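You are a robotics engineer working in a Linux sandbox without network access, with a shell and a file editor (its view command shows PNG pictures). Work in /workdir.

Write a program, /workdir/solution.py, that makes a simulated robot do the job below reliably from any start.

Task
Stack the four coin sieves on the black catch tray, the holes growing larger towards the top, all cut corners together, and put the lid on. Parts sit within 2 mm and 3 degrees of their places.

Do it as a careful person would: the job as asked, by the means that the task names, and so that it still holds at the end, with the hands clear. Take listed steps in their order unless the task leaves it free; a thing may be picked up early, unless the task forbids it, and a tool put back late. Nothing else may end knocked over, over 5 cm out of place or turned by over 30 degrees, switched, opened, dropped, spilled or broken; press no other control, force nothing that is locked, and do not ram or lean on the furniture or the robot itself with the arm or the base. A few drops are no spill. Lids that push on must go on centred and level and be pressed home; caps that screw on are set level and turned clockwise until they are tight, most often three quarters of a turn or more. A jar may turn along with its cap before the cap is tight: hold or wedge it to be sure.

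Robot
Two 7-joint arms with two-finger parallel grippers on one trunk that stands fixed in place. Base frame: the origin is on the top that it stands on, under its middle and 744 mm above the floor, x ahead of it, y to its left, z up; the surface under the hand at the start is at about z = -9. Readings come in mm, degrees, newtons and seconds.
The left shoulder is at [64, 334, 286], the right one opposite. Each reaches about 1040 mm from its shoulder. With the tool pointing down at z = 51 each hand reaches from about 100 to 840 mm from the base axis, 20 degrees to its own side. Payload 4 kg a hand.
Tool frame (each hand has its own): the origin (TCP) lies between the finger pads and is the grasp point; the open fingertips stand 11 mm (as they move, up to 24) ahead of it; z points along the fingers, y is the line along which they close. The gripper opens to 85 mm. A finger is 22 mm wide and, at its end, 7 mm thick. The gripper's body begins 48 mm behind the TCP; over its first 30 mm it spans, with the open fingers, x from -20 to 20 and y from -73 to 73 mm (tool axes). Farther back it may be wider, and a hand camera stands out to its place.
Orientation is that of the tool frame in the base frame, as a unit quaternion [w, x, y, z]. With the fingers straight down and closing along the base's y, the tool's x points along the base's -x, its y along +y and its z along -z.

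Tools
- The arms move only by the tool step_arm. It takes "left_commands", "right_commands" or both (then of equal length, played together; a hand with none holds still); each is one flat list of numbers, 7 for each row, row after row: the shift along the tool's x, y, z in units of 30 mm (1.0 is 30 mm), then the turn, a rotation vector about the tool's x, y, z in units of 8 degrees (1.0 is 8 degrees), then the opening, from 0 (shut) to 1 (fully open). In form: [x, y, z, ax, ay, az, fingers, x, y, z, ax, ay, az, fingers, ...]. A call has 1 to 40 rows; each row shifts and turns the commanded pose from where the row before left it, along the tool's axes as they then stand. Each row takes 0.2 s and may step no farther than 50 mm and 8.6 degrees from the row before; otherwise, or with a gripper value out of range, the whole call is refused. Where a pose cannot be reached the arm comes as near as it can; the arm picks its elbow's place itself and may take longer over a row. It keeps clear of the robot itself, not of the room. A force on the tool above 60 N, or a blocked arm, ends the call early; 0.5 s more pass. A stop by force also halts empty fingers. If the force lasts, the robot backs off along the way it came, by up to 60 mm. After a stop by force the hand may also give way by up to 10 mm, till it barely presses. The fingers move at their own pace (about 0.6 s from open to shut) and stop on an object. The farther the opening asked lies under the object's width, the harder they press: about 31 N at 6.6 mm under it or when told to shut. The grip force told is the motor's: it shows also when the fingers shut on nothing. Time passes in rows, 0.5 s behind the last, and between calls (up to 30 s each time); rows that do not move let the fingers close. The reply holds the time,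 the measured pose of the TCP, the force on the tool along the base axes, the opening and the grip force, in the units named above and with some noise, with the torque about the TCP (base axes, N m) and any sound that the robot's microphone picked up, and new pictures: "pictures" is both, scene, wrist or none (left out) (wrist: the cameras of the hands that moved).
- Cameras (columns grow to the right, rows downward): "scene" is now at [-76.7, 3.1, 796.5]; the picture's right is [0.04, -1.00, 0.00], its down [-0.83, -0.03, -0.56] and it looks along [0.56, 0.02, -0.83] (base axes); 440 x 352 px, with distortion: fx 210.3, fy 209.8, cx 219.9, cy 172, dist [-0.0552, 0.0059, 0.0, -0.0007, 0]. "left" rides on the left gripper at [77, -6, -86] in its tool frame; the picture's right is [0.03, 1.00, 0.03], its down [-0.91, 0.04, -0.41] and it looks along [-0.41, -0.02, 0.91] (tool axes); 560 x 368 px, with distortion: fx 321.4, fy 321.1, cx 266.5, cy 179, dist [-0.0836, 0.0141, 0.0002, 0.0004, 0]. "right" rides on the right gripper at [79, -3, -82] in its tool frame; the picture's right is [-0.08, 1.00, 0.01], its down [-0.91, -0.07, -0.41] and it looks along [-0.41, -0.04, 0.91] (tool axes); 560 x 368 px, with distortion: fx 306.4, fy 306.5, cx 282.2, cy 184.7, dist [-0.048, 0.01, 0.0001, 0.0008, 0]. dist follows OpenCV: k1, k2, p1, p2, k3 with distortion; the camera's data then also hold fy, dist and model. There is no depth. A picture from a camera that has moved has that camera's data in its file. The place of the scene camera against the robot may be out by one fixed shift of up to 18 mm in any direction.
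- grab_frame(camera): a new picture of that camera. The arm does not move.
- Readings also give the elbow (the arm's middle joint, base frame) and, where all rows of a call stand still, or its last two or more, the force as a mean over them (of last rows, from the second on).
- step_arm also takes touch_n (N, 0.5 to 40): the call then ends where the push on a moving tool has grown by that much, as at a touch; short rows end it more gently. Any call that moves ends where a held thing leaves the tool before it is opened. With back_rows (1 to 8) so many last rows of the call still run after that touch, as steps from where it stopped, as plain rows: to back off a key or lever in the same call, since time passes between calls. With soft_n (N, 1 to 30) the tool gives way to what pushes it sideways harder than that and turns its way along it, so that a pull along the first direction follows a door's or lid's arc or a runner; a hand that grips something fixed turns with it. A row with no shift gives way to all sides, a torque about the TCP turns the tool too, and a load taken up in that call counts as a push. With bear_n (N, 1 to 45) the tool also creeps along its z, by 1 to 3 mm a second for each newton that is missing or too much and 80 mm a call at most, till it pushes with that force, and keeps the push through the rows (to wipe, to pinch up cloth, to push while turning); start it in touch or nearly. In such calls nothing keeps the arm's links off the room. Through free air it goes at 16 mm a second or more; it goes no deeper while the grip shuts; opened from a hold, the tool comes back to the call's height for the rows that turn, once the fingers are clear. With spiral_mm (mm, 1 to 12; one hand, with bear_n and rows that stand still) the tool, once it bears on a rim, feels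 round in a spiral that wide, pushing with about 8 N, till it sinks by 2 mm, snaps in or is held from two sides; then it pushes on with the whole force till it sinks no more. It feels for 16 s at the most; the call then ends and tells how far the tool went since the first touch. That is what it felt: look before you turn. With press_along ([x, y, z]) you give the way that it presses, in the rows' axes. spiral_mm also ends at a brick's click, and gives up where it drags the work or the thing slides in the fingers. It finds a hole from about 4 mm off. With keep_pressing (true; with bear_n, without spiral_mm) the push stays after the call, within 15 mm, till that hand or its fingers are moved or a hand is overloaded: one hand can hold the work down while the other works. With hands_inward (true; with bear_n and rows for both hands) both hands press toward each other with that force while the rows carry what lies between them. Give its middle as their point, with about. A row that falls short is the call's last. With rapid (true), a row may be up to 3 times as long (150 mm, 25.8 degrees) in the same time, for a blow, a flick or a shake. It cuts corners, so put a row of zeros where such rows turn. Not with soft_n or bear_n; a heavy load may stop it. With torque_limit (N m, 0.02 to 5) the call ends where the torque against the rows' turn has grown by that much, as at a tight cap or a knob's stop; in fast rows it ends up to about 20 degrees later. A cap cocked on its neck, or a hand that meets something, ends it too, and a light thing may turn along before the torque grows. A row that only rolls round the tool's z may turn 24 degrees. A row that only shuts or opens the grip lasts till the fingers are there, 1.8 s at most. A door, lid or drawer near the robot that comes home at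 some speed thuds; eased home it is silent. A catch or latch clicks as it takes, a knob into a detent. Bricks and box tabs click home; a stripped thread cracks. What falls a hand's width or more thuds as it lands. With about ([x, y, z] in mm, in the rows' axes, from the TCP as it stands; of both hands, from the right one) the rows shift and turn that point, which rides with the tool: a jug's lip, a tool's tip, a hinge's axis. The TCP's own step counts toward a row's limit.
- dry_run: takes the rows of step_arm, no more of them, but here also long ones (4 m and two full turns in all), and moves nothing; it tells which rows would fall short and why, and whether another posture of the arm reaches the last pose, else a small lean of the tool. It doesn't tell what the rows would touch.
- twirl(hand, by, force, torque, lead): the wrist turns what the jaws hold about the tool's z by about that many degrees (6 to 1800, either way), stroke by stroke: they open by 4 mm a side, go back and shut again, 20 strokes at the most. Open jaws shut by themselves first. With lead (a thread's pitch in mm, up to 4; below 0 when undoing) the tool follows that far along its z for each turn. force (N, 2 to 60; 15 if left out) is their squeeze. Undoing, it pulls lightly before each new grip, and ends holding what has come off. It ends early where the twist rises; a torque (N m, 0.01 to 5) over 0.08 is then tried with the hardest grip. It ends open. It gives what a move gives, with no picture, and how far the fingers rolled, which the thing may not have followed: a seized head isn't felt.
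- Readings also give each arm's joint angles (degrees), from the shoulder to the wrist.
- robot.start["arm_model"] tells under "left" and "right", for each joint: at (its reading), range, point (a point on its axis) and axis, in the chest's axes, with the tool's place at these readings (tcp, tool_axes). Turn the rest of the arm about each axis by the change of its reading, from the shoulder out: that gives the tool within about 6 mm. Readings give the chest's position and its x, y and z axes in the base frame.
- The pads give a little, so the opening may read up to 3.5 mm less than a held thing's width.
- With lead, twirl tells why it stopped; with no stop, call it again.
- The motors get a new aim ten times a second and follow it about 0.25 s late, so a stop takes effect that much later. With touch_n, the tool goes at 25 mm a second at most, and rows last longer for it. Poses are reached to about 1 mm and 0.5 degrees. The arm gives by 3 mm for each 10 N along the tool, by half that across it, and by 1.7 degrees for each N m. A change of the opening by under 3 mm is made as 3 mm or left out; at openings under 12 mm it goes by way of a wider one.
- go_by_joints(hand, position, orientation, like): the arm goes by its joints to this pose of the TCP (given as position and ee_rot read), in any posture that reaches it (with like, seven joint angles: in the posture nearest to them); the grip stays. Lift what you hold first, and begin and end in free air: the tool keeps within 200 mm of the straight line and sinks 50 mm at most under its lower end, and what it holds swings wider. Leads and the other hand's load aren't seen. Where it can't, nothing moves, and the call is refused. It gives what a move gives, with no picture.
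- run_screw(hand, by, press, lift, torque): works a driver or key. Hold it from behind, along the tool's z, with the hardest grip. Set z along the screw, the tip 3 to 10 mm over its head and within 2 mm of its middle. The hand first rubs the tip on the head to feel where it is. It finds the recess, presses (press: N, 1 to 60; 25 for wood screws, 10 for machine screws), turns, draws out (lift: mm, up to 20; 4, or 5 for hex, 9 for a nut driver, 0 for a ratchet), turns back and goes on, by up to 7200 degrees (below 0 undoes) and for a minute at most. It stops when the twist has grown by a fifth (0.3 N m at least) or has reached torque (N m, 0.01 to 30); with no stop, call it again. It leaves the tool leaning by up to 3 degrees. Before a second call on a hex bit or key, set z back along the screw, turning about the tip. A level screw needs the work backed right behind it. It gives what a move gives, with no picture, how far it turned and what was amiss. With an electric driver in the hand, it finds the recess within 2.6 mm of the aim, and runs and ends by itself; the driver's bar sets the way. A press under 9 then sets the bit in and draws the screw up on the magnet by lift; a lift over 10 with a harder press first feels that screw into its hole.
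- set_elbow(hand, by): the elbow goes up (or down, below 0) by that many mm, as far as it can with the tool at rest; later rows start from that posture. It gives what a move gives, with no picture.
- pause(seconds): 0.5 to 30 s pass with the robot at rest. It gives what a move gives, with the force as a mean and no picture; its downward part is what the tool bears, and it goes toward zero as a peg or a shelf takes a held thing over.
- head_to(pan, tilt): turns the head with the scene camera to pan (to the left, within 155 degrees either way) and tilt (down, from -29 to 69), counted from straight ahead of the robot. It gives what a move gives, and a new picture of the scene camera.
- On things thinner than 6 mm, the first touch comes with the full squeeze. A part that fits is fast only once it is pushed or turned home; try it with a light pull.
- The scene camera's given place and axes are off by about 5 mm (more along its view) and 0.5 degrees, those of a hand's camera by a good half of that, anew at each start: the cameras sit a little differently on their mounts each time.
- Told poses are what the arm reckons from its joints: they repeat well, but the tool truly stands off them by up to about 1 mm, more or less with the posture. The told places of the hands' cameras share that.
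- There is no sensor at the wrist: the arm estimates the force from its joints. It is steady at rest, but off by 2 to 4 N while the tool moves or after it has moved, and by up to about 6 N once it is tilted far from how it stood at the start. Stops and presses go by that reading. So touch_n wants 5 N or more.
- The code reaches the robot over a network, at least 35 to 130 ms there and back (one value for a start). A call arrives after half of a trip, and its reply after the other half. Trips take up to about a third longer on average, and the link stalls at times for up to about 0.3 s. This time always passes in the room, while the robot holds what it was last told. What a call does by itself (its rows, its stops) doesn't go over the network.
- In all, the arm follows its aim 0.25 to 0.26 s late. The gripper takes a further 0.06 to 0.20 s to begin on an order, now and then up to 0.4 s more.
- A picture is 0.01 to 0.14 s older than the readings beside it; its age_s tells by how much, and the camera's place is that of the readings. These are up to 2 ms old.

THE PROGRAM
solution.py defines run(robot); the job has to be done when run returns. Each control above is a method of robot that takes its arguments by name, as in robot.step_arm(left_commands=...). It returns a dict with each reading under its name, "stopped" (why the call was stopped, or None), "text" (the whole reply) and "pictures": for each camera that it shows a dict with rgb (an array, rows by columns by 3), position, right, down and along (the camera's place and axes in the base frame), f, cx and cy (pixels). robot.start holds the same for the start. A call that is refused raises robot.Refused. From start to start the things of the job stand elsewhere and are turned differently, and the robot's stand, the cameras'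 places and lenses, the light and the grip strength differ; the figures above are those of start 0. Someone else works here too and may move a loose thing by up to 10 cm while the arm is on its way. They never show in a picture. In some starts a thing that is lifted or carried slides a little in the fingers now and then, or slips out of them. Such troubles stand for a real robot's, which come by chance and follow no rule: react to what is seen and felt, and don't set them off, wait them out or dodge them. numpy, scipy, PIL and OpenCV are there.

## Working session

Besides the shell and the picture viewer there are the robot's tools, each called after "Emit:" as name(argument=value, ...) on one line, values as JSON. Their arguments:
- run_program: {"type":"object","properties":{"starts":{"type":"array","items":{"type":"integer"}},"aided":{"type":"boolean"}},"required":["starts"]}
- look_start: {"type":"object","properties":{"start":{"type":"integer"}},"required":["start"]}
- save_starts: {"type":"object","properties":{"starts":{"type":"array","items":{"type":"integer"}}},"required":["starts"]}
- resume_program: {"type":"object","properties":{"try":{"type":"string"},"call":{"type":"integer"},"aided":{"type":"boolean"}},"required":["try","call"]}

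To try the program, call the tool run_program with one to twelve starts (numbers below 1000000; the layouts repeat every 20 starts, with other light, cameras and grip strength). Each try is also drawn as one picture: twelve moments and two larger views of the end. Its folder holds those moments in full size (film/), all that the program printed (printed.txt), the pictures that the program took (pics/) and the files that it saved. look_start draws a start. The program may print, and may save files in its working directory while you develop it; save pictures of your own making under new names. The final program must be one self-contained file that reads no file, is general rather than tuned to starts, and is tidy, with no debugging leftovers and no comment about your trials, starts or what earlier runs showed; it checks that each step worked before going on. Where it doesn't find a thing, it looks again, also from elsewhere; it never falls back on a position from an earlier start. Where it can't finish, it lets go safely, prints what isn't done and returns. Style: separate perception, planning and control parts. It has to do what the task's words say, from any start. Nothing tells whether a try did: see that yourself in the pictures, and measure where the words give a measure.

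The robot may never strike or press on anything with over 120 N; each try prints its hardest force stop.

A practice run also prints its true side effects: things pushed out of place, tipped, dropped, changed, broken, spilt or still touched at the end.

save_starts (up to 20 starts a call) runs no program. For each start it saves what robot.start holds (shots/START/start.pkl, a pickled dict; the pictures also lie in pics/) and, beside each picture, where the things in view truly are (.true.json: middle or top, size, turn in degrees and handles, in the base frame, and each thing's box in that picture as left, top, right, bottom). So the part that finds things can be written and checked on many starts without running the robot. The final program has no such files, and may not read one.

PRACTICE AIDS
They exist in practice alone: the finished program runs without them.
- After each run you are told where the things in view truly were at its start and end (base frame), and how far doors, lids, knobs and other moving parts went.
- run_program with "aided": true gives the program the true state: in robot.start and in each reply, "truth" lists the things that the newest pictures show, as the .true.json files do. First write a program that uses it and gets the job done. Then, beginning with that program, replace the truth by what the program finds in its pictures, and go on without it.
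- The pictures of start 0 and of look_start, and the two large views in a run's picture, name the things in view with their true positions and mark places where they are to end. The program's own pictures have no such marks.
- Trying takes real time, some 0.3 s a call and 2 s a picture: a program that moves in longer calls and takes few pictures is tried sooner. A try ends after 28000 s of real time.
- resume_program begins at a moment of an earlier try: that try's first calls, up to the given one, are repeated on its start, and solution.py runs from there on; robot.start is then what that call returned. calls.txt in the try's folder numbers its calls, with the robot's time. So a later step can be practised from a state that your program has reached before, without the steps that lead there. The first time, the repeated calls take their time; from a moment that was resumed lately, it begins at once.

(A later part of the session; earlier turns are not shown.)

View /workdir/tmp/all.png

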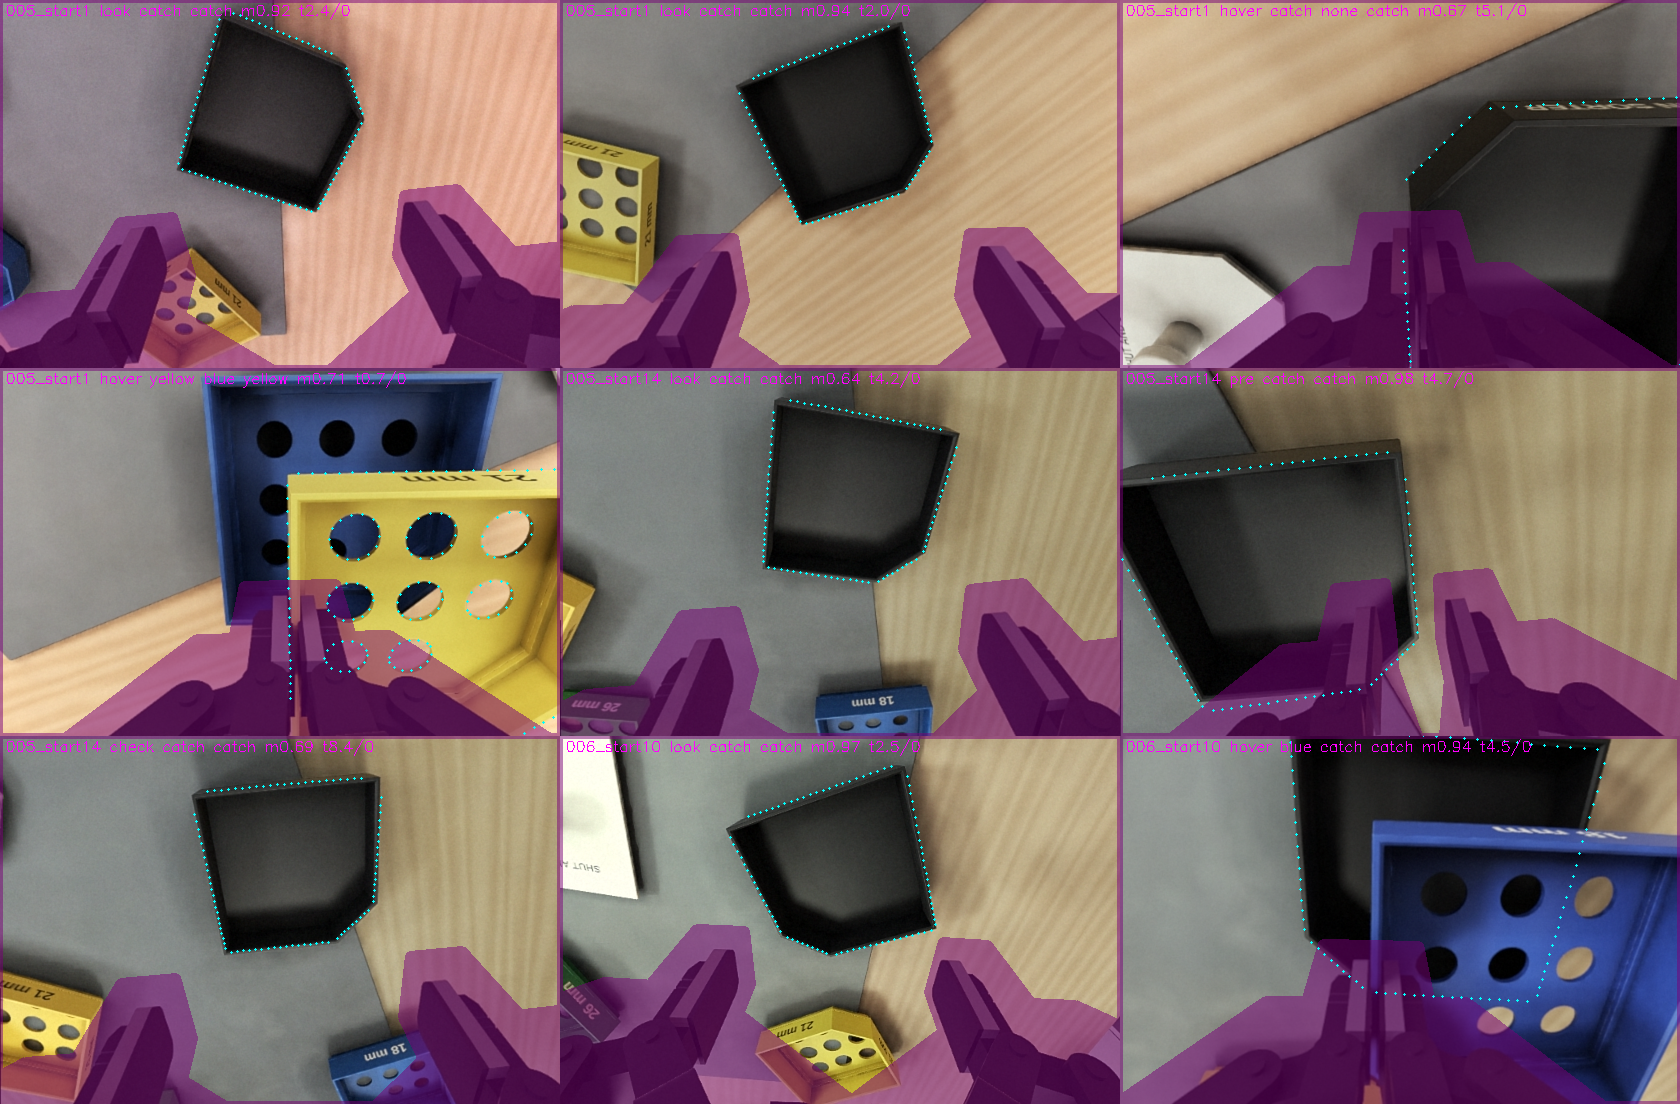

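```bash
cd /workdir && ls -la . src dev tmp runs | head -100 && cat src/a_common.py
```

```text
.:
total 60
drwxr-xr-x  9 agent agent  4096 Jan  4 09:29 .
drwxr-xr-x 22 root  root   4096 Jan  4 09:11 ..
drwxr-xr-x  2 agent agent  4096 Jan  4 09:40 dev
drwxr-xr-x  2 agent agent  4096 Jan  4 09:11 pics
drwxr-xr-x 19 agent agent  4096 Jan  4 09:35 runs
drwxr-xr-x 22 agent agent  4096 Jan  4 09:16 shots
-rw-r--r--  1 agent agent 22894 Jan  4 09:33 solution.py
drwxr-xr-x  2 agent agent  4096 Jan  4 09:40 src
drwxr-xr-x  3 agent agent  4096 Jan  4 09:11 start0
drwxr-xr-x  2 agent agent  4096 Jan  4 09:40 tmp

dev:
total 44
drwxr-xr-x 2 agent agent 4096 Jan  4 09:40 .
drwxr-xr-x 9 agent agent 4096 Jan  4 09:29 ..
-rw-r--r-- 1 agent agent 4952 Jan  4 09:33 aided.py
-rw-r--r-- 1 agent agent 2196 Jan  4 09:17 base.py
-rw-r--r-- 1 agent agent 1443 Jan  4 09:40 lib.py
-rw-r--r-- 1 agent agent 1025 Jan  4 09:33 logger.py
-rw-r--r-- 1 agent agent  841 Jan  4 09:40 mont.py
-rw-r--r-- 1 agent agent 1323 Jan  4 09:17 p1.py
-rw-r--r-- 1 agent agent 1804 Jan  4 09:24 p2.py
-rw-r--r-- 1 agent agent 1059 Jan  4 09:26 p3.py

runs:
total 76
drwxr-xr-x 19 agent agent 4096 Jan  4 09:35 .
drwxr-xr-x  9 agent agent 4096 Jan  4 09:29 ..
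drwxr-xr-x  4 agent agent 4096 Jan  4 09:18 002_start0
drwxr-xr-x  4 agent agent 4096 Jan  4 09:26 003_start0
drwxr-xr-x  4 agent agent 4096 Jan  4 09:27 004_start0
drwxr-xr-x  4 agent agent 4096 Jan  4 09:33 005_start1
drwxr-xr-x  4 agent agent 4096 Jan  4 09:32 005_start14
drwxr-xr-x  4 agent agent 4096 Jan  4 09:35 006_start0
drwxr-xr-x  4 agent agent 4096 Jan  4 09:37 006_start10
drwxr-xr-x  4 agent agent 4096 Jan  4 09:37 006_start11
drwxr-xr-x  4 agent agent 4096 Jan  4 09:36 006_start12
drwxr-xr-x  4 agent agent 4096 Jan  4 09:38 006_start2
drwxr-xr-x  4 agent agent 4096 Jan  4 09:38 006_start3
drwxr-xr-x  4 agent agent 4096 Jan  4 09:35 006_start4
drwxr-xr-x  4 agent agent 4096 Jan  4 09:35 006_start5
drwxr-xr-x  4 agent agent 4096 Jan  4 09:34 006_start6
drwxr-xr-x  4 agent agent 4096 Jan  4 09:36 006_start7
drwxr-xr-x  4 agent agent 4096 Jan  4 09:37 006_start8
drwxr-xr-x  4 agent agent 4096 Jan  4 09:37 006_start9

src:
total 48
drwxr-xr-x 2 agent agent  4096 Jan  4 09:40 .
drwxr-xr-x 9 agent agent  4096 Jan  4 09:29 ..
-rw-r--r-- 1 agent agent  4391 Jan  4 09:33 a_common.py
-rw-r--r-- 1 agent agent 14355 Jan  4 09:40 b_see.py
-rw-r--r-- 1 agent agent  9201 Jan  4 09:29 c_plan.py
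-rw-r--r-- 1 agent agent  3325 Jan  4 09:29 d_arm.py

tmp:
total 2456
drwxr-xr-x 2 agent agent    4096 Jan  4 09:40 .
drwxr-xr-x 9 agent agent    4096 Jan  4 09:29 ..
-rw-r--r-- 1 agent agent 2453268 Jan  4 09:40 all.png
-rw-r--r-- 1 agent agent    5875 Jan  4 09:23 geo.py
-rw-r--r-- 1 agent agent    1330 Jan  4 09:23 rect.py
-rw-r--r-- 1 agent agent   31272 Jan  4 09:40 sol.py
-rw-r--r-- 1 agent agent    1620 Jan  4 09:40 t1.py
-rw-r--r-- 1 agent agent     462 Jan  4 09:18 z.py
"""Stacks the coin sieves on the catch tray, smallest holes first, and puts the lid on.

Lengths are in mm and angles in degrees. A pose is a 4 x 4 matrix. A part's frame lies in the
middle of its rim (of the lid: its plate's top) with z up and the cut corner toward +x, -y.
"""
from dataclasses import dataclass
from itertools import product

import cv2
import numpy as np
from scipy import ndimage
from scipy.spatial.transform import Rotation

# ======================================================================================
# Geometry
# ======================================================================================

HANDS = ("right", "left")
UP = np.array([0.0, 0.0, 1.0])
FINGERS_DOWN = np.diag([-1.0, 1.0, -1.0, 1.0])

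# Proportions of a set 110 mm wide; the scale of the set at hand is measured.
HALF = 55.0             # half the width
CUT = 28.5              # what the cut corner takes off a side
WALL = 3.0              # wall thickness
HEIGHT = 32.3           # of the tray, and of a sieve with its foot
FOOT = 6.7              # how deep a foot sinks into the part below
PLATE = 3.2             # thickness of the lid's plate
FLOOR = (28.4, 30.1)    # depth of a sieve floor's two faces under the rim
HOLE_PITCH = 29.3
KNOB_TOP, KNOB_RADIUS = 23.6, 13.2
STANDING = {"tray": HEIGHT, "sieve": HEIGHT, "lid": PLATE + FOOT}
SIDE = {"tray": HEIGHT, "sieve": HEIGHT - FOOT, "lid": PLATE}
FINGERTIP = 24.0        # ahead of the TCP, with the fingers nearly shut


def make_pose(rotation, position):
    pose = np.eye(4)
    pose[:3, :3], pose[:3, 3] = rotation, position
    return pose


def shift(x, y, z):
    return make_pose(np.eye(3), (x, y, z))


def turn(x, y, z):
    return make_pose(Rotation.from_rotvec((x, y, z), degrees=True).as_matrix(), 0.0)


def from_twist(twist):
    """The pose made of a shift and a rotation vector."""
    return shift(*twist[:3]) @ turn(*twist[3:])


def to_twist(pose):
    return np.r_[pose[:3, 3], Rotation.from_matrix(pose[:3, :3]).as_rotvec(degrees=True)]


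def inverse(pose):
    return make_pose(pose[:3, :3].T, -pose[:3, :3].T @ pose[:3, 3])


def transform(pose, points):
    return points @ pose[:3, :3].T + pose[:3, 3]


def unit(vectors):
    return vectors / np.maximum(np.linalg.norm(vectors, axis=-1, keepdims=True), 1e-12)


def wrap(angle):
    return (angle + 180.0) % 360.0 - 180.0


def bearing(vector):
    return np.degrees(np.arctan2(vector[1], vector[0]))


def angle_between(a, b):
    return np.degrees(np.arccos(np.clip(unit(a) @ unit(b), -1.0, 1.0)))


def tilt_of(pose):
    return angle_between(pose[:3, 2], UP)


def level_pose(x, y, z, yaw):
    return shift(x, y, z) @ turn(0, 0, yaw)


def corners(inset=0.0):
    """The five corners of the outline, anticlockwise."""
    half = HALF - inset
    short = HALF - CUT - inset * np.tan(np.pi / 8)
    return np.array([[half, -short], [half, half], [-half, half], [-half, -half], [short, -half]])


def outline(spacing, inset=0.0, z=0.0, spare=4.0):
    """Points along the outline that keep `spare` off its corners, their outward normals
    and the numbers of their sides."""
    points, normals, sides = [], [], []
    ends = corners(inset)
    for side, (a, b) in enumerate(zip(ends, np.roll(ends, -1, axis=0))):
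        length, along = np.linalg.norm(b - a), unit(b - a)
        for distance in np.linspace(spare, length - spare, int(length / spacing) + 1):
            points.append([*(a + along * distance), z])
            normals.append([along[1], -along[0], 0.0])
            sides.append(side)
    return np.array(points), np.array(normals), np.array(sides)


def beyond_outline(points):
    """How far points of a part's frame lie outside its outline; negative inside."""
    x, y = points[..., 0], points[..., 1]
    return np.maximum(np.maximum(abs(x), abs(y)) - HALF, (x - y - 2 * HALF + CUT) / np.sqrt(2))


def tool_pose(reading, hand):
    w, x, y, z = reading[hand + "_ee_rot"]
    return make_pose(Rotation.from_quat([x, y, z, w]).as_matrix(), reading[hand + "_position"])


@dataclass(eq=False)
class Part:
    kind: str                   # "tray", "sieve" or "lid"
    pose: np.ndarray
    colour: np.ndarray = None   # luma and two chroma values
    hole: float = 0.0           # diameter of a sieve's holes

    def __str__(self):
        return f"sieve with {self.hole:.0f} mm holes" if self.kind == "sieve" else self.kind
```

```bash
cd /workdir && cat src/b_see.py
```

```text
# ======================================================================================
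# Perception
# ======================================================================================

EDGE_WEIGHTS = np.float32([1.0, 2.5, 2.5])     # cameras blur chroma more than luma
HOLE_CENTRES = HOLE_PITCH * np.array([(x, y, 0) for x in (-1, 0, 1) for y in (-1, 0, 1)
                                      if (x, y) != (1, -1)])


def sample(image, pixels):
    pixels = np.asarray(pixels, np.float32)
    grid = pixels if pixels.ndim == 3 else pixels[None]
    values = cv2.remap(image, grid, None, cv2.INTER_LINEAR, borderMode=cv2.BORDER_REPLICATE)
    return values if pixels.ndim == 3 else values[0]


def circle(count):
    angles = np.arange(count) * 2 * np.pi / count
    return np.c_[np.cos(angles), np.sin(angles), np.zeros(count)]


class Shape:
    """The edges of a part, as points with the normals of the two faces that meet there."""

    def __init__(self, kind, hole=0.0, seated=False, spacing=5.0):
        self.kind = kind
        rim, out, sides = outline(spacing)
        edges = [(rim, UP, -UP if kind == "lid" else out, out, sides)]
        if kind == "sieve" and not seated:
            slant = unit(6.0 * out - 3.9 * UP)
            edges.append((rim - SIDE[kind] * UP, out, slant, out, sides))
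            edges.append((rim * 0.93 - (HEIGHT - 0.8) * UP, slant, -UP, out, sides))
        elif kind != "lid":
            edges.append((rim - SIDE[kind] * UP, out, -UP, out, sides))
        ring = circle(int(70 / spacing))
        for centre, (depth, face) in product(HOLE_CENTRES if hole else [], zip(FLOOR, (UP, -UP))):
            edges.append((centre + ring * hole / 2 - depth * UP, face, -ring, -ring, -1))
        self.points, self.first, self.second, out = (
            np.vstack([np.broadcast_to(edge[i], edge[0].shape) for edge in edges]) for i in range(4))
        self.sides = np.concatenate([np.broadcast_to(edge[4], len(edge[0])) for edge in edges])
        self.along = np.cross(UP, out)
        self.outward = out if kind == "lid" else unit(self.first + self.second)

    def silhouette(self, eye):
        """Which of the points part the thing from its background, seen from the eye."""
        rays = eye - self.points
        shown = ((rays * self.first).sum(-1) > 0) != ((rays * self.second).sum(-1) > 0)
        at_rim = self.points - rays * self.points[:, 2:] / np.maximum(rays[..., 2:], 1e-6)
        past_walls = (rays[..., 2] < 0) | (beyond_outline(at_rim) < -WALL - 1.5)
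        return shown & ((self.sides >= 0) | past_walls)


class View:
    """A picture of a hand's camera. Points are given in the camera's frame."""

    def __init__(self, reading, hand):
        picture = reading["pictures"][hand]
        axes = np.column_stack([picture[key] for key in ("right", "down", "along")])
        self.hand = hand
        self.told = make_pose(Rotation.from_matrix(axes).as_matrix(), picture["position"])
        self.tool = tool_pose(reading, hand)
        self.focal = np.array([picture["f"], picture.get("fy", picture["f"])])
        self.centre = np.array([picture["cx"], picture["cy"]])
        self.distortion = picture.get("dist", np.zeros(5))
        colours = cv2.cvtColor(np.asarray(picture["rgb"], np.uint8), cv2.COLOR_RGB2YCrCb)
        self.colours = cv2.GaussianBlur(colours - np.float32([0, 128, 128]), (0, 0), 0.7)
        self.slopes = [cv2.Sobel(self.colours * EDGE_WEIGHTS / 8, -1, *order)
                       for order in ((1, 0), (0, 1))]
        self.grain = np.median(np.linalg.norm(self.slopes[0], axis=2))
        self.clear = np.zeros(colours.shape[:2], np.float32)
        self.clear[3:-3, 3:-3] = 1.0
        self.hide_fingers(reading[hand + "_gripper_width"])

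    def project(self, points):
        k1, k2, p1, p2, k3 = self.distortion
        depth = np.maximum(points[..., 2], 1.0)
        x, y = np.clip(points[..., 0] / depth, -3, 3), np.clip(points[..., 1] / depth, -3, 3)
        r2 = x * x + y * y
        radial = 1 + r2 * (k1 + r2 * (k2 + r2 * k3))
        bent = np.stack([x * radial + 2 * p1 * x * y + p2 * (r2 + 2 * x * x),
                         y * radial + 2 * p2 * x * y + p1 * (r2 + 2 * y * y)], axis=-1)
        return bent * self.focal + self.centre

    def shows(self, pixels):
        return sample(self.clear, pixels) > 0.99

    def hide(self, points):
        """Marks the picture as covered by the convex body that has these corners."""
        hull = cv2.convexHull(np.int32(self.project(points)))
        cv2.fillConvexPoly(self.clear, hull, 0.0)
        cv2.polylines(self.clear, [hull], True, 0.0, 7)

    def hide_fingers(self, width):
        tip = FINGERTIP + 2.0 - 13.0 * (width / 85.0) ** 2.5
        inner = width / 2 - 3.0
        pad = product((-14, 14), (inner, inner + 19), (tip, tip - 42))
        links = [*product((-18, 18), (inner, inner + 28), [tip - 36]),
                 *product((-24, 24), (0, inner + 50), [-55])]
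        for body, side in product((list(pad), links), (1, -1)):
            self.hide(transform(inverse(self.told) @ self.tool, np.multiply(body, (1, side, 1))))

    def edge_strength(self, pixels, normals):
        """How sharply the colour changes along the normals rather than across them."""
        by_x, by_y = (sample(slope, pixels) for slope in self.slopes)
        x, y = normals[..., :1], normals[..., 1:]
        return (np.linalg.norm(by_x * x + by_y * y, axis=-1)
                - 0.5 * np.linalg.norm(by_x * y - by_y * x, axis=-1))

    def find_edges(self, pixels, normals, reach, outermost):
        """The distance along each normal to a clear edge, or NaN. Of several it takes the
        outermost where asked (a rim has creases just inside its edge), else the innermost."""
        steps = np.arange(-np.ceil(2 * reach) - 1, np.ceil(2 * reach) + 2) / 2
        line = pixels[:, None] + steps[:, None] * normals[:, None]
        strength = self.edge_strength(line, normals[:, None])
        before, middle, after = strength[:, :-2], strength[:, 1:-1], strength[:, 2:]
        peaks = middle * ((middle >= before) & (middle > after) & self.shows(line)[:, 1:-1])
        clear = peaks > np.maximum(0.4 * peaks.max(axis=1, keepdims=True), 1.0 + 1.5 * self.grain)
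        order = np.arange(1, clear.shape[1] + 1)
        at = np.arange(len(pixels)), (clear * np.where(outermost[:, None], order, order[::-1])).argmax(1)
        curve = np.minimum(before[at] - 2 * middle[at] + after[at], -1e-6)
        offsets = steps[1:-1][at[1]] + 0.25 * (before[at] - after[at]) / curve
        return np.where(clear.any(axis=1), offsets, np.nan)

    def colour_at(self, points):
        pixels = self.project(points)
        shown = self.shows(pixels)
        return np.median(sample(self.colours, pixels)[shown], axis=0) if shown.any() else np.zeros(3)


@dataclass
class Sighting:
    pose: np.ndarray        # of the part at scale 1, in the camera's frame
    spread: np.ndarray      # covariance of that pose, in the part's frame
    matched: float          # share of the edge points in view that lie on an edge
    in_view: float          # share of the edge points that are in view
    sides: int              # sides of the outline that were found

    @property
    def merit(self):
        return (self.matched - 0.4) * np.sqrt(self.in_view)


NUDGES = [from_twist(0.01 * axis) for axis in np.eye(6)]
LOOSE_FIT = np.diag(1 / np.array([10.0, 10.0, 15.0, 8.0, 8.0, 8.0, 0.3]) ** 2)


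def fit_shape(view, shape, start, reaches=(5.0, 4.0, 2.5, 1.0, 0.7)):
    """Draws a shape onto the edges in the picture, searching ever less far (mm) for them.
    A seventh unknown takes up the amount by which blur makes the part look fatter."""
    pose, fatter = start, 0.0
    for reach in reaches:
        chosen = np.flatnonzero(shape.silhouette(inverse(pose)[:3, 3]))
        shown = view.shows(view.project(transform(pose, shape.points[chosen])))
        chosen = chosen[shown]
        if len(chosen) < 20:
            return None
        points, sides = shape.points[chosen], shape.sides[chosen]
        pixels = view.project(transform(pose, points))
        along, outward = (view.project(transform(pose, points + 0.1 * way[chosen])) - pixels
                          for way in (shape.along, shape.outward))
        normals = unit(along[:, ::-1] * (1, -1))
        normals *= np.sign((normals * outward).sum(1, keepdims=True))
        span = max(reach * view.focal[0] / np.linalg.norm(pose[:3, 3]), 1.5)
        offsets = view.find_edges(pixels, normals, span, (sides >= 0) & (shape.kind != "lid"))
        found = np.isfinite(offsets)
        offsets = np.nan_to_num(offsets) - fatter
        moves = [(view.project(transform(pose @ nudge, points)) - pixels) * 100 for nudge in NUDGES]
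        slopes = np.column_stack([(move * normals).sum(1) for move in moves] + [np.ones(len(points))])
        strayed = np.r_[to_twist(inverse(start) @ pose), fatter]
        step = np.zeros(7)
        for tolerance in np.geomspace(span, 0.7, 6):
            weights = found / (1 + ((offsets - slopes @ step) / tolerance) ** 2) ** 2 / 1.5 ** 2
            information = (slopes.T * weights) @ slopes + LOOSE_FIT
            step = np.linalg.solve(information, (slopes.T * weights) @ offsets - LOOSE_FIT @ strayed)
        pose, fatter = pose @ from_twist(step[:6]), fatter + step[6]
    hits = found & (abs(offsets - slopes @ step) < 1.0)
    whole = sum(hits[sides == side].sum() > max(3, 0.5 * (sides == side).sum()) for side in range(5))
    return Sighting(pose, np.linalg.inv(information)[:6, :6], hits.mean(), shown.mean(), whole)


def measure_holes(view, pose):
    """The diameter of the holes of the sieve seen at this pose, or 0 if there are none."""
    radii = np.arange(5.0, 14.5, 0.1)
    spokes = np.tile(circle(24), (len(HOLE_CENTRES), 1))
    centres = np.repeat(HOLE_CENTRES, 24, axis=0)
    eye = inverse(pose)[:3, 3]
    centres[:, 2] = np.where(((eye - centres) * spokes).sum(1) > 0, -FLOOR[0], -FLOOR[1])
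    pixels = view.project(transform(pose, centres[:, None] + radii[:, None] * spokes[:, None]))
    pixels = pixels[view.shows(pixels).all(axis=1)]
    if len(pixels) < 48:
        return 0.0
    strength = view.edge_strength(pixels, unit(pixels[:, -1:] - pixels[:, :1]))
    profile = ndimage.gaussian_filter1d(strength.mean(axis=0), 3.0)
    best = profile.argmax()
    return 2 * radii[best] if np.median(strength[:, best]) > 2.0 + 2 * view.grain else 0.0


def measure_colour(view, pose):
    """The colour of the part seen at this pose."""
    return view.colour_at(transform(pose, np.vstack([outline(6.0, i)[0] for i in (2, 5, 8, 11)])))


def chroma(colour):
    return colour[..., 1:] / (colour[..., :1] + 20.0)


class TopView:
    """A picture's edges, sorted by direction, as they fall on a level plane."""

    CELL, DIRECTIONS, SLIDE = 2.5, 16, 12

    def __init__(self, view, camera, height, extent=560.0):
        self.eye, self.height = camera[:3, 3], height
        ticks = np.arange(-extent, extent, self.CELL / 2) - self.CELL / 4
        self.corner = self.eye[:2] - extent
        x, y = np.meshgrid(self.eye[0] + ticks, self.eye[1] + ticks)
        pixels = view.project(transform(inverse(camera), np.dstack([x, y, np.full_like(x, height)])))
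        blur = 0.25 * self.CELL * view.focal[0] / max(self.eye[2] - height, 50.0)
        colours = sample(cv2.GaussianBlur(view.colours, (0, 0), blur), pixels)
        by_x, by_y = (cv2.Sobel(colours * EDGE_WEIGHTS / 8, -1, *order) for order in ((1, 0), (0, 1)))
        shown = np.float32(view.shows(pixels))
        weight = shown / ((by_x ** 2 + by_y ** 2).sum(2) + 60.0)
        straight, slanted, self.shown, self.colours = (
            cv2.resize(cv2.GaussianBlur(layer, (0, 0), 1.3), None, fx=0.5, fy=0.5)
            for layer in ((by_x ** 2 - by_y ** 2).sum(2) * weight, 2 * (by_x * by_y).sum(2) * weight,
                          shown, colours))
        edges = [np.maximum(straight * c + slanted * s - 0.5 * np.hypot(straight, slanted), 0) * 2
                 for c, s, _ in circle(self.DIRECTIONS)]
        size = 2 * self.SLIDE + 1
        self.windows = np.lib.stride_tricks.sliding_window_view(np.float32(edges), (size, size), (1, 2))

    def places(self):
        """Points in view, so spaced that sliding about them covers the plane."""
        stride = 2 * self.SLIDE
        cells = np.argwhere(self.shown[::stride, ::stride] > 0.5)[:, ::-1]
        return self.corner + cells * stride * self.CELL

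    def match(self, shape, poses, scale):
        """Slides the shape sideways from each pose to where it fits best: scores and poses."""
        poses = np.array(poses)
        turns, places = poses[:, :3, :3], poses[:, None, :3, 3]
        shown = shape.silhouette((self.eye - places) @ turns / scale)
        rays = scale * shape.points @ turns.transpose(0, 2, 1) + places - self.eye
        ahead = rays + shape.along @ turns.transpose(0, 2, 1)
        depth = self.height - self.eye[2]
        flat, flat_ahead = (ray[..., :2] * depth / ray[..., 2:] for ray in (rays, ahead))
        along = flat_ahead - flat
        ways = np.rint(np.arctan2(along[..., 0], -along[..., 1]) / np.pi * self.DIRECTIONS)
        ways = ways.astype(int) % self.DIRECTIONS
        cells = np.rint((flat + self.eye[:2] - self.corner) / self.CELL).astype(int) - self.SLIDE
        cells = np.clip(cells, 0, self.windows.shape[1] - 1)
        scores = np.zeros(len(poses))
        for i, used in enumerate(shown):
            fits = self.windows[ways[i, used], cells[i, used, 1], cells[i, used, 0]].sum(0)
            row, column = divmod(fits.argmax(), len(fits))
            scores[i] = fits[row, column] / (used.sum() + 5)
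            slide = (np.array([column, row]) - self.SLIDE) * self.CELL
            poses[i, :2, 3] += slide * (poses[i, 2, 3] - self.eye[2]) / depth
        return scores, poses


def best_distinct(scores, poses, count, apart=12.0, turned=15.0):
    """The best few poses that differ from one another."""
    scores, chosen = scores.copy(), []
    while len(chosen) < count and scores.max(initial=0.0) > 0.15:
        best = poses[scores.argmax()]
        chosen.append(best)
        alike = (poses[:, :3, :3] * best[:3, :3]).sum((1, 2)) > 1 + 2 * np.cos(np.radians(turned))
        scores[alike & (np.linalg.norm(poses[:, :3, 3] - best[:3, 3], axis=1) < apart)] = 0.0
    return chosen
```

```bash
cd /workdir && cat src/c_plan.py src/d_arm.py
```

```text
# ======================================================================================
# Planning
# ======================================================================================

WALL_OPENING, KNOB_OPENING, FULL_OPENING = 24.0, 50.0, 85.0
APPROACH = 40.0         # a grasp is approached and left along the part's axis, this far
HOVER = 22.0            # height over its seat at which a held part is lined up
MAST_RADIUS = 95.0      # kept free around the robot's own axis


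def split_orientation(pose):
    """A tool orientation as its heading and its lean from straight down (a rotation vector)."""
    lean = unit(np.cross(-UP, pose[:3, 2])) * angle_between(-UP, pose[:3, 2])
    return bearing((turn(*-lean) @ pose)[:3, 0]), lean


def join_orientation(heading, lean):
    return turn(*lean) @ turn(0, 0, heading + 180.0) @ FINGERS_DOWN


class Reach:
    """What an arm can do with its elbow up."""

    def __init__(self, start, hand):
        model = start["arm_model"][hand]
        joints = np.array(model["point"]) @ np.array(start["chest axes"]) + start["chest position"]
        self.shoulder = joints[1]
        self.upper = np.linalg.norm(joints[3] - joints[1])
        self.fore = np.linalg.norm(joints[5] - joints[3])
        self.tool = np.linalg.norm(np.subtract(model["tcp"], model["point"][5]))

    def to_wrist(self, pose):
        return pose[:3, 3] - self.tool * pose[:3, 2] - self.shoulder

    def heading(self, pose):
        """The tool's heading, unwrapped so that the last joint's stops lie at its ends."""
        outward = bearing(self.to_wrist(pose))
        return outward + wrap(split_orientation(pose)[0] - outward)

    def strain(self, pose):
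        """0 for an easy pose, growing toward the joints' limits, infinite beyond them."""
        wrist = self.to_wrist(pose)
        span = np.linalg.norm(wrist)
        slack = self.upper + self.fore - span
        if slack < 12.0 or np.hypot(*wrist[:2]) < 290.0:
            return np.inf
        dip = np.arccos((span ** 2 + self.fore ** 2 - self.upper ** 2) / (2 * span * self.fore))
        elbow_axis = unit(np.cross(UP, wrist))
        forearm = Rotation.from_rotvec(elbow_axis * dip).apply(unit(wrist))
        bend = angle_between(forearm, pose[:3, 2])
        bend_axis = np.cross(forearm, pose[:3, 2])
        margins = np.array([(slack - 12.0) / 50.0, (bend - 12.0) / 20.0, (112.0 - bend) / 15.0,
                            (158.0 - angle_between(bend_axis, -pose[:3, 1])) / 35.0,
                            (165.0 - abs(self.heading(pose) - bearing(wrist))) / 35.0,
                            (70.0 - angle_between(bend_axis, elbow_axis)) / 30.0])
        return np.inf if margins.min() < 0 else np.sum(np.clip(1 - margins, 0, 1) ** 2)

    def sweep(self, start, goal, stride=35.0, swing=7.0):
        """Poses from start to goal, turning the way that the last joint allows."""
        first = np.r_[start[:3, 3], self.heading(start), split_orientation(start)[1]]
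        last = np.r_[goal[:3, 3], self.heading(goal), split_orientation(goal)[1]]
        change = last - first
        count = int(max(np.linalg.norm(change[:3]) / stride, np.linalg.norm(change[3:]) / swing))
        return [shift(*state[:3]) @ join_orientation(state[3], state[4:])
                for state in np.linspace(first, last, count + 2)]

    def parking(self):
        """A pose out at the arm's own side that leaves the work to the other arm."""
        outward = turn(0, 0, 50.0 * np.sign(self.shoulder[1]))
        return shift(*self.shoulder) @ outward @ shift(400, 0, 0) @ join_orientation(0, (0, 0, 0))


def hand_points(opening):
    """Points on the hull of the fingers, the gripper and its camera, in the tool frame."""
    layers = [(-11, 11, opening / 2 + 8, FINGERTIP), (-14, 14, opening / 2 + 16, -5),
              (-20, 20, opening / 2 + 38, -25), (-20, 20, 73, -48),
              (-45, 45, 73, -78), (40, 105, 48, -66)]
    return np.array([(x, y, z) for back, front, half, z in layers
                     for x in np.linspace(back, front, 3) for y in np.linspace(-half, half, 5)])


def underside(kind, scale):
    """Points under a part, in its own frame."""
    rings = [outline(20.0, inset, -STANDING[kind], 0.0)[0] for inset in (0.0, 30.0)]
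    return np.vstack(rings) * scale


def gaps(points, part, scale):
    """How far points lie beside a part, and how far above it."""
    local = transform(inverse(part.pose), points)
    top = KNOB_TOP * scale if part.kind == "lid" else 0.0
    return beyond_outline(local / scale) * scale, local[:, 2] - top


def clearance(points, obstacles, scale):
    """The least distance of the points from the obstacles and from the robot's mast."""
    from_mast = np.hypot(points[:, 0], points[:, 1]).min() - MAST_RADIUS
    return min([from_mast] + [np.maximum(*gaps(points, part, scale)).min() for part in obstacles])


def plan_route(reach, start, goal, hull, obstacles, scale):
    """Poses from start to goal that rise wherever the hull comes near an obstacle."""
    poses = reach.sweep(start, goal)
    floors = np.full(len(poses), -np.inf)
    for (i, pose), part in product(enumerate(poses), obstacles):
        beside, above = gaps(transform(pose, hull), part, scale)
        if (beside < 30.0).any():
            floors[i] = max(floors[i], pose[2, 3] + 14.0 - above[beside < 30.0].min())
    floors = ndimage.maximum_filter1d(floors, 5, mode="nearest")
    raised = [shift(0, 0, max(floor - pose[2, 3], 0.0)) @ pose for floor, pose in zip(floors, poses)]
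    return raised + [goal]


def plan_views(reach, now, mount, target, distance, leans=(0.0, 14.0, 28.0), unlike=()):
    """Tool poses that show the target to the hand's camera, best first. They avoid the
    headings of the poses in `unlike`."""
    sight = mount[:3, 3] + distance * unit(mount[:3, :3] @ [0.0, -0.14, 1.0])
    ranked = []
    for heading, (rank, lean) in product(range(0, 360, 15), enumerate(leans)):
        pose = level_pose(*target, heading) @ FINGERS_DOWN @ turn(0, lean, 0) @ shift(*-sight)
        if clearance(transform(pose, hand_points(FULL_OPENING)), [], 1.0) < 10.0:
            continue
        cost = reach.strain(pose) + 0.3 * rank + abs(reach.heading(pose) - reach.heading(now)) / 200
        for other in unlike:
            cost += 2.0 * max(0.0, 1 - angle_between(pose[:3, 1], other[:3, 1]) / 120.0)
        if np.isfinite(cost):
            ranked.append((cost, pose))
    return sorted(ranked, key=lambda entry: entry[0])


@dataclass
class Grasp:
    tool: np.ndarray    # the tool's pose in the part's frame
    opening: float      # of the fingers on the way in and out
    width: float        # of what they close on
    cost: float


def grasps_of(kind, scale):
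    """Grasps on the lid's knob, or across a wall of the others. Leaning ones reach farther."""
    for lean in (0.0, 10.0, -8.0, 20.0, 30.0):
        tool = FINGERS_DOWN @ turn(0, lean, 0)
        corner = 11.0 * abs(np.sin(np.radians(lean)))
        if kind == "lid":
            cap = (KNOB_TOP - 3.0) * scale
            past_cap = (cap - 6.0 - corner) / np.cos(np.radians(lean))
            for heading in range(0, 360, 15):
                pose = level_pose(0, 0, cap, heading) @ tool @ shift(0, 0, past_cap - FINGERTIP)
                yield Grasp(pose, KNOB_OPENING, 2 * KNOB_RADIUS * scale, abs(lean) / 15)
        else:
            for wall, facing in product((0, 90, 180, 270), (90, -90)):
                tip = level_pose((HALF - WALL / 2) * scale, 0, corner - 19.0 * scale, facing)
                pose = turn(0, 0, wall) @ tip @ tool @ shift(0, 0, -FINGERTIP)
                yield Grasp(pose, WALL_OPENING, WALL * scale, abs(lean) / 15)


def lookout_pose(seat, in_hand, back=30.0, aside=30.0):
    """The tool's pose with the held part above and beside its seat, so that the camera
    sees both the part and the rim below it."""
    tool = seat @ shift(0, 0, HOVER) @ inverse(in_hand)
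    across = tool[:3, 1]
    ahead = np.cross(seat[:3, 2], across)
    return shift(*(aside * np.copysign(1.0, in_hand[1, 3]) * across - back * ahead)) @ tool


def plan_transfers(reaches, part, goal, obstacles, scale):
    """Ways to take a part to the goal pose as (cost, hand, grasp), best first."""
    ranked = []
    for grasp in grasps_of(part.kind, scale):
        ends = [part.pose @ grasp.tool, goal @ grasp.tool]
        hull = hand_points(grasp.opening)
        apart = [other for other in obstacles if np.linalg.norm((other.pose - goal)[:2, 3]) > HALF]
        room = min(clearance(transform(ends[0], hull), obstacles, scale),
                   clearance(transform(ends[1], hull), apart, scale))
        if room < 4.0:
            continue
        poses = ends + [place @ shift(0, 0, APPROACH) @ grasp.tool for place in (part.pose, goal)]
        poses.append(lookout_pose(goal, inverse(grasp.tool)))
        for hand, reach in reaches.items():
            cost = grasp.cost + 2 * max(0.0, 1 - room / 25.0) + max(map(reach.strain, poses))
            if np.isfinite(cost):
                ranked.append((cost, hand, grasp))
    return sorted(ranked, key=lambda entry: entry[0])


def seat_on(below, kind, scale):
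    return below @ shift(0, 0, SIDE[kind] * scale)


# ======================================================================================
# Control
# ======================================================================================


class Setback(Exception):
    """A step did not work out."""


class Arm:
    """Moves one arm and keeps its latest reading."""

    def __init__(self, robot, hand):
        self.robot, self.hand = robot, hand
        self.reach = Reach(robot.start, hand)
        self.reading = robot.start
        self.aim = self.pose
        self.opening = FULL_OPENING
        self.parked = False

    @property
    def pose(self):
        return tool_pose(self.reading, self.hand)

    @property
    def width(self):
        return self.reading[self.hand + "_gripper_width"]

    @property
    def force(self):
        return np.array(self.reading[self.hand + "_force"])

    def rows(self, poses, stride, swing):
        rows, here = [], self.aim
        for pose in poses:
            step = to_twist(inverse(here) @ pose)
            count = int(np.ceil(max(np.linalg.norm(step[:3]) / stride,
                                    np.linalg.norm(step[3:]) / swing) - 1e-6))
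            for i in range(count):
                along = step[:3] @ turn(*(step[3:] * i / count))[:3, :3]
                rows.append([*(along / count / 30), *(step[3:] / count / 8)])
            here = pose
        return rows

    def commands(self, rows):
        flat = [float(value) for row in rows for value in (*row, self.opening / FULL_OPENING)]
        return {self.hand + "_commands": flat}

    def can_follow(self, stops):
        """Whether the robot's own solver gets through these poses."""
        poses = [self.aim]
        for stop in stops:
            poses += self.reach.sweep(poses[-1], stop, 250.0, 45.0)[1:]
        try:
            reply = self.robot.dry_run(**self.commands(self.rows(poses, 400.0, 90.0) + [[0] * 6]))
        except self.robot.Refused:
            return False
        return "would fall short" not in reply["text"]

    def move(self, poses, stride=40.0, rest=0, picture=False, **options):
        """Goes through the poses and rests for some rows. Returns why it stopped early, or None."""
        rows = self.rows(poses, stride, 8.0) + [[0] * 6] * rest or [[0] * 6]
        while rows:
            batch, rows = rows[:40], rows[40:]
            self.reading = self.robot.step_arm(pictures="wrist" if picture and not rows else "none",
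                                               **self.commands(batch), **options)
            trouble = self.reading["stopped"]
            if not trouble and "out of reach" in self.reading["text"]:
                trouble = "out of reach"
            if trouble:
                self.aim = self.pose
                return trouble
        aim = poses[-1] if poses else self.aim
        miss = to_twist(inverse(aim) @ self.pose)
        # Half of a small miss is scatter in the servos, not a drift of their aim.
        self.aim = aim @ from_twist(miss * (0.5 if np.linalg.norm(miss[:3]) < 2.0 else 1.0))
        return None

    def go(self, poses, **options):
        trouble = self.move(poses, **options)
        if trouble:
            raise Setback(f"the {self.hand} arm stopped: {trouble}")

    def grip(self, opening):
        self.opening = opening
        self.move([], rest=1)
```

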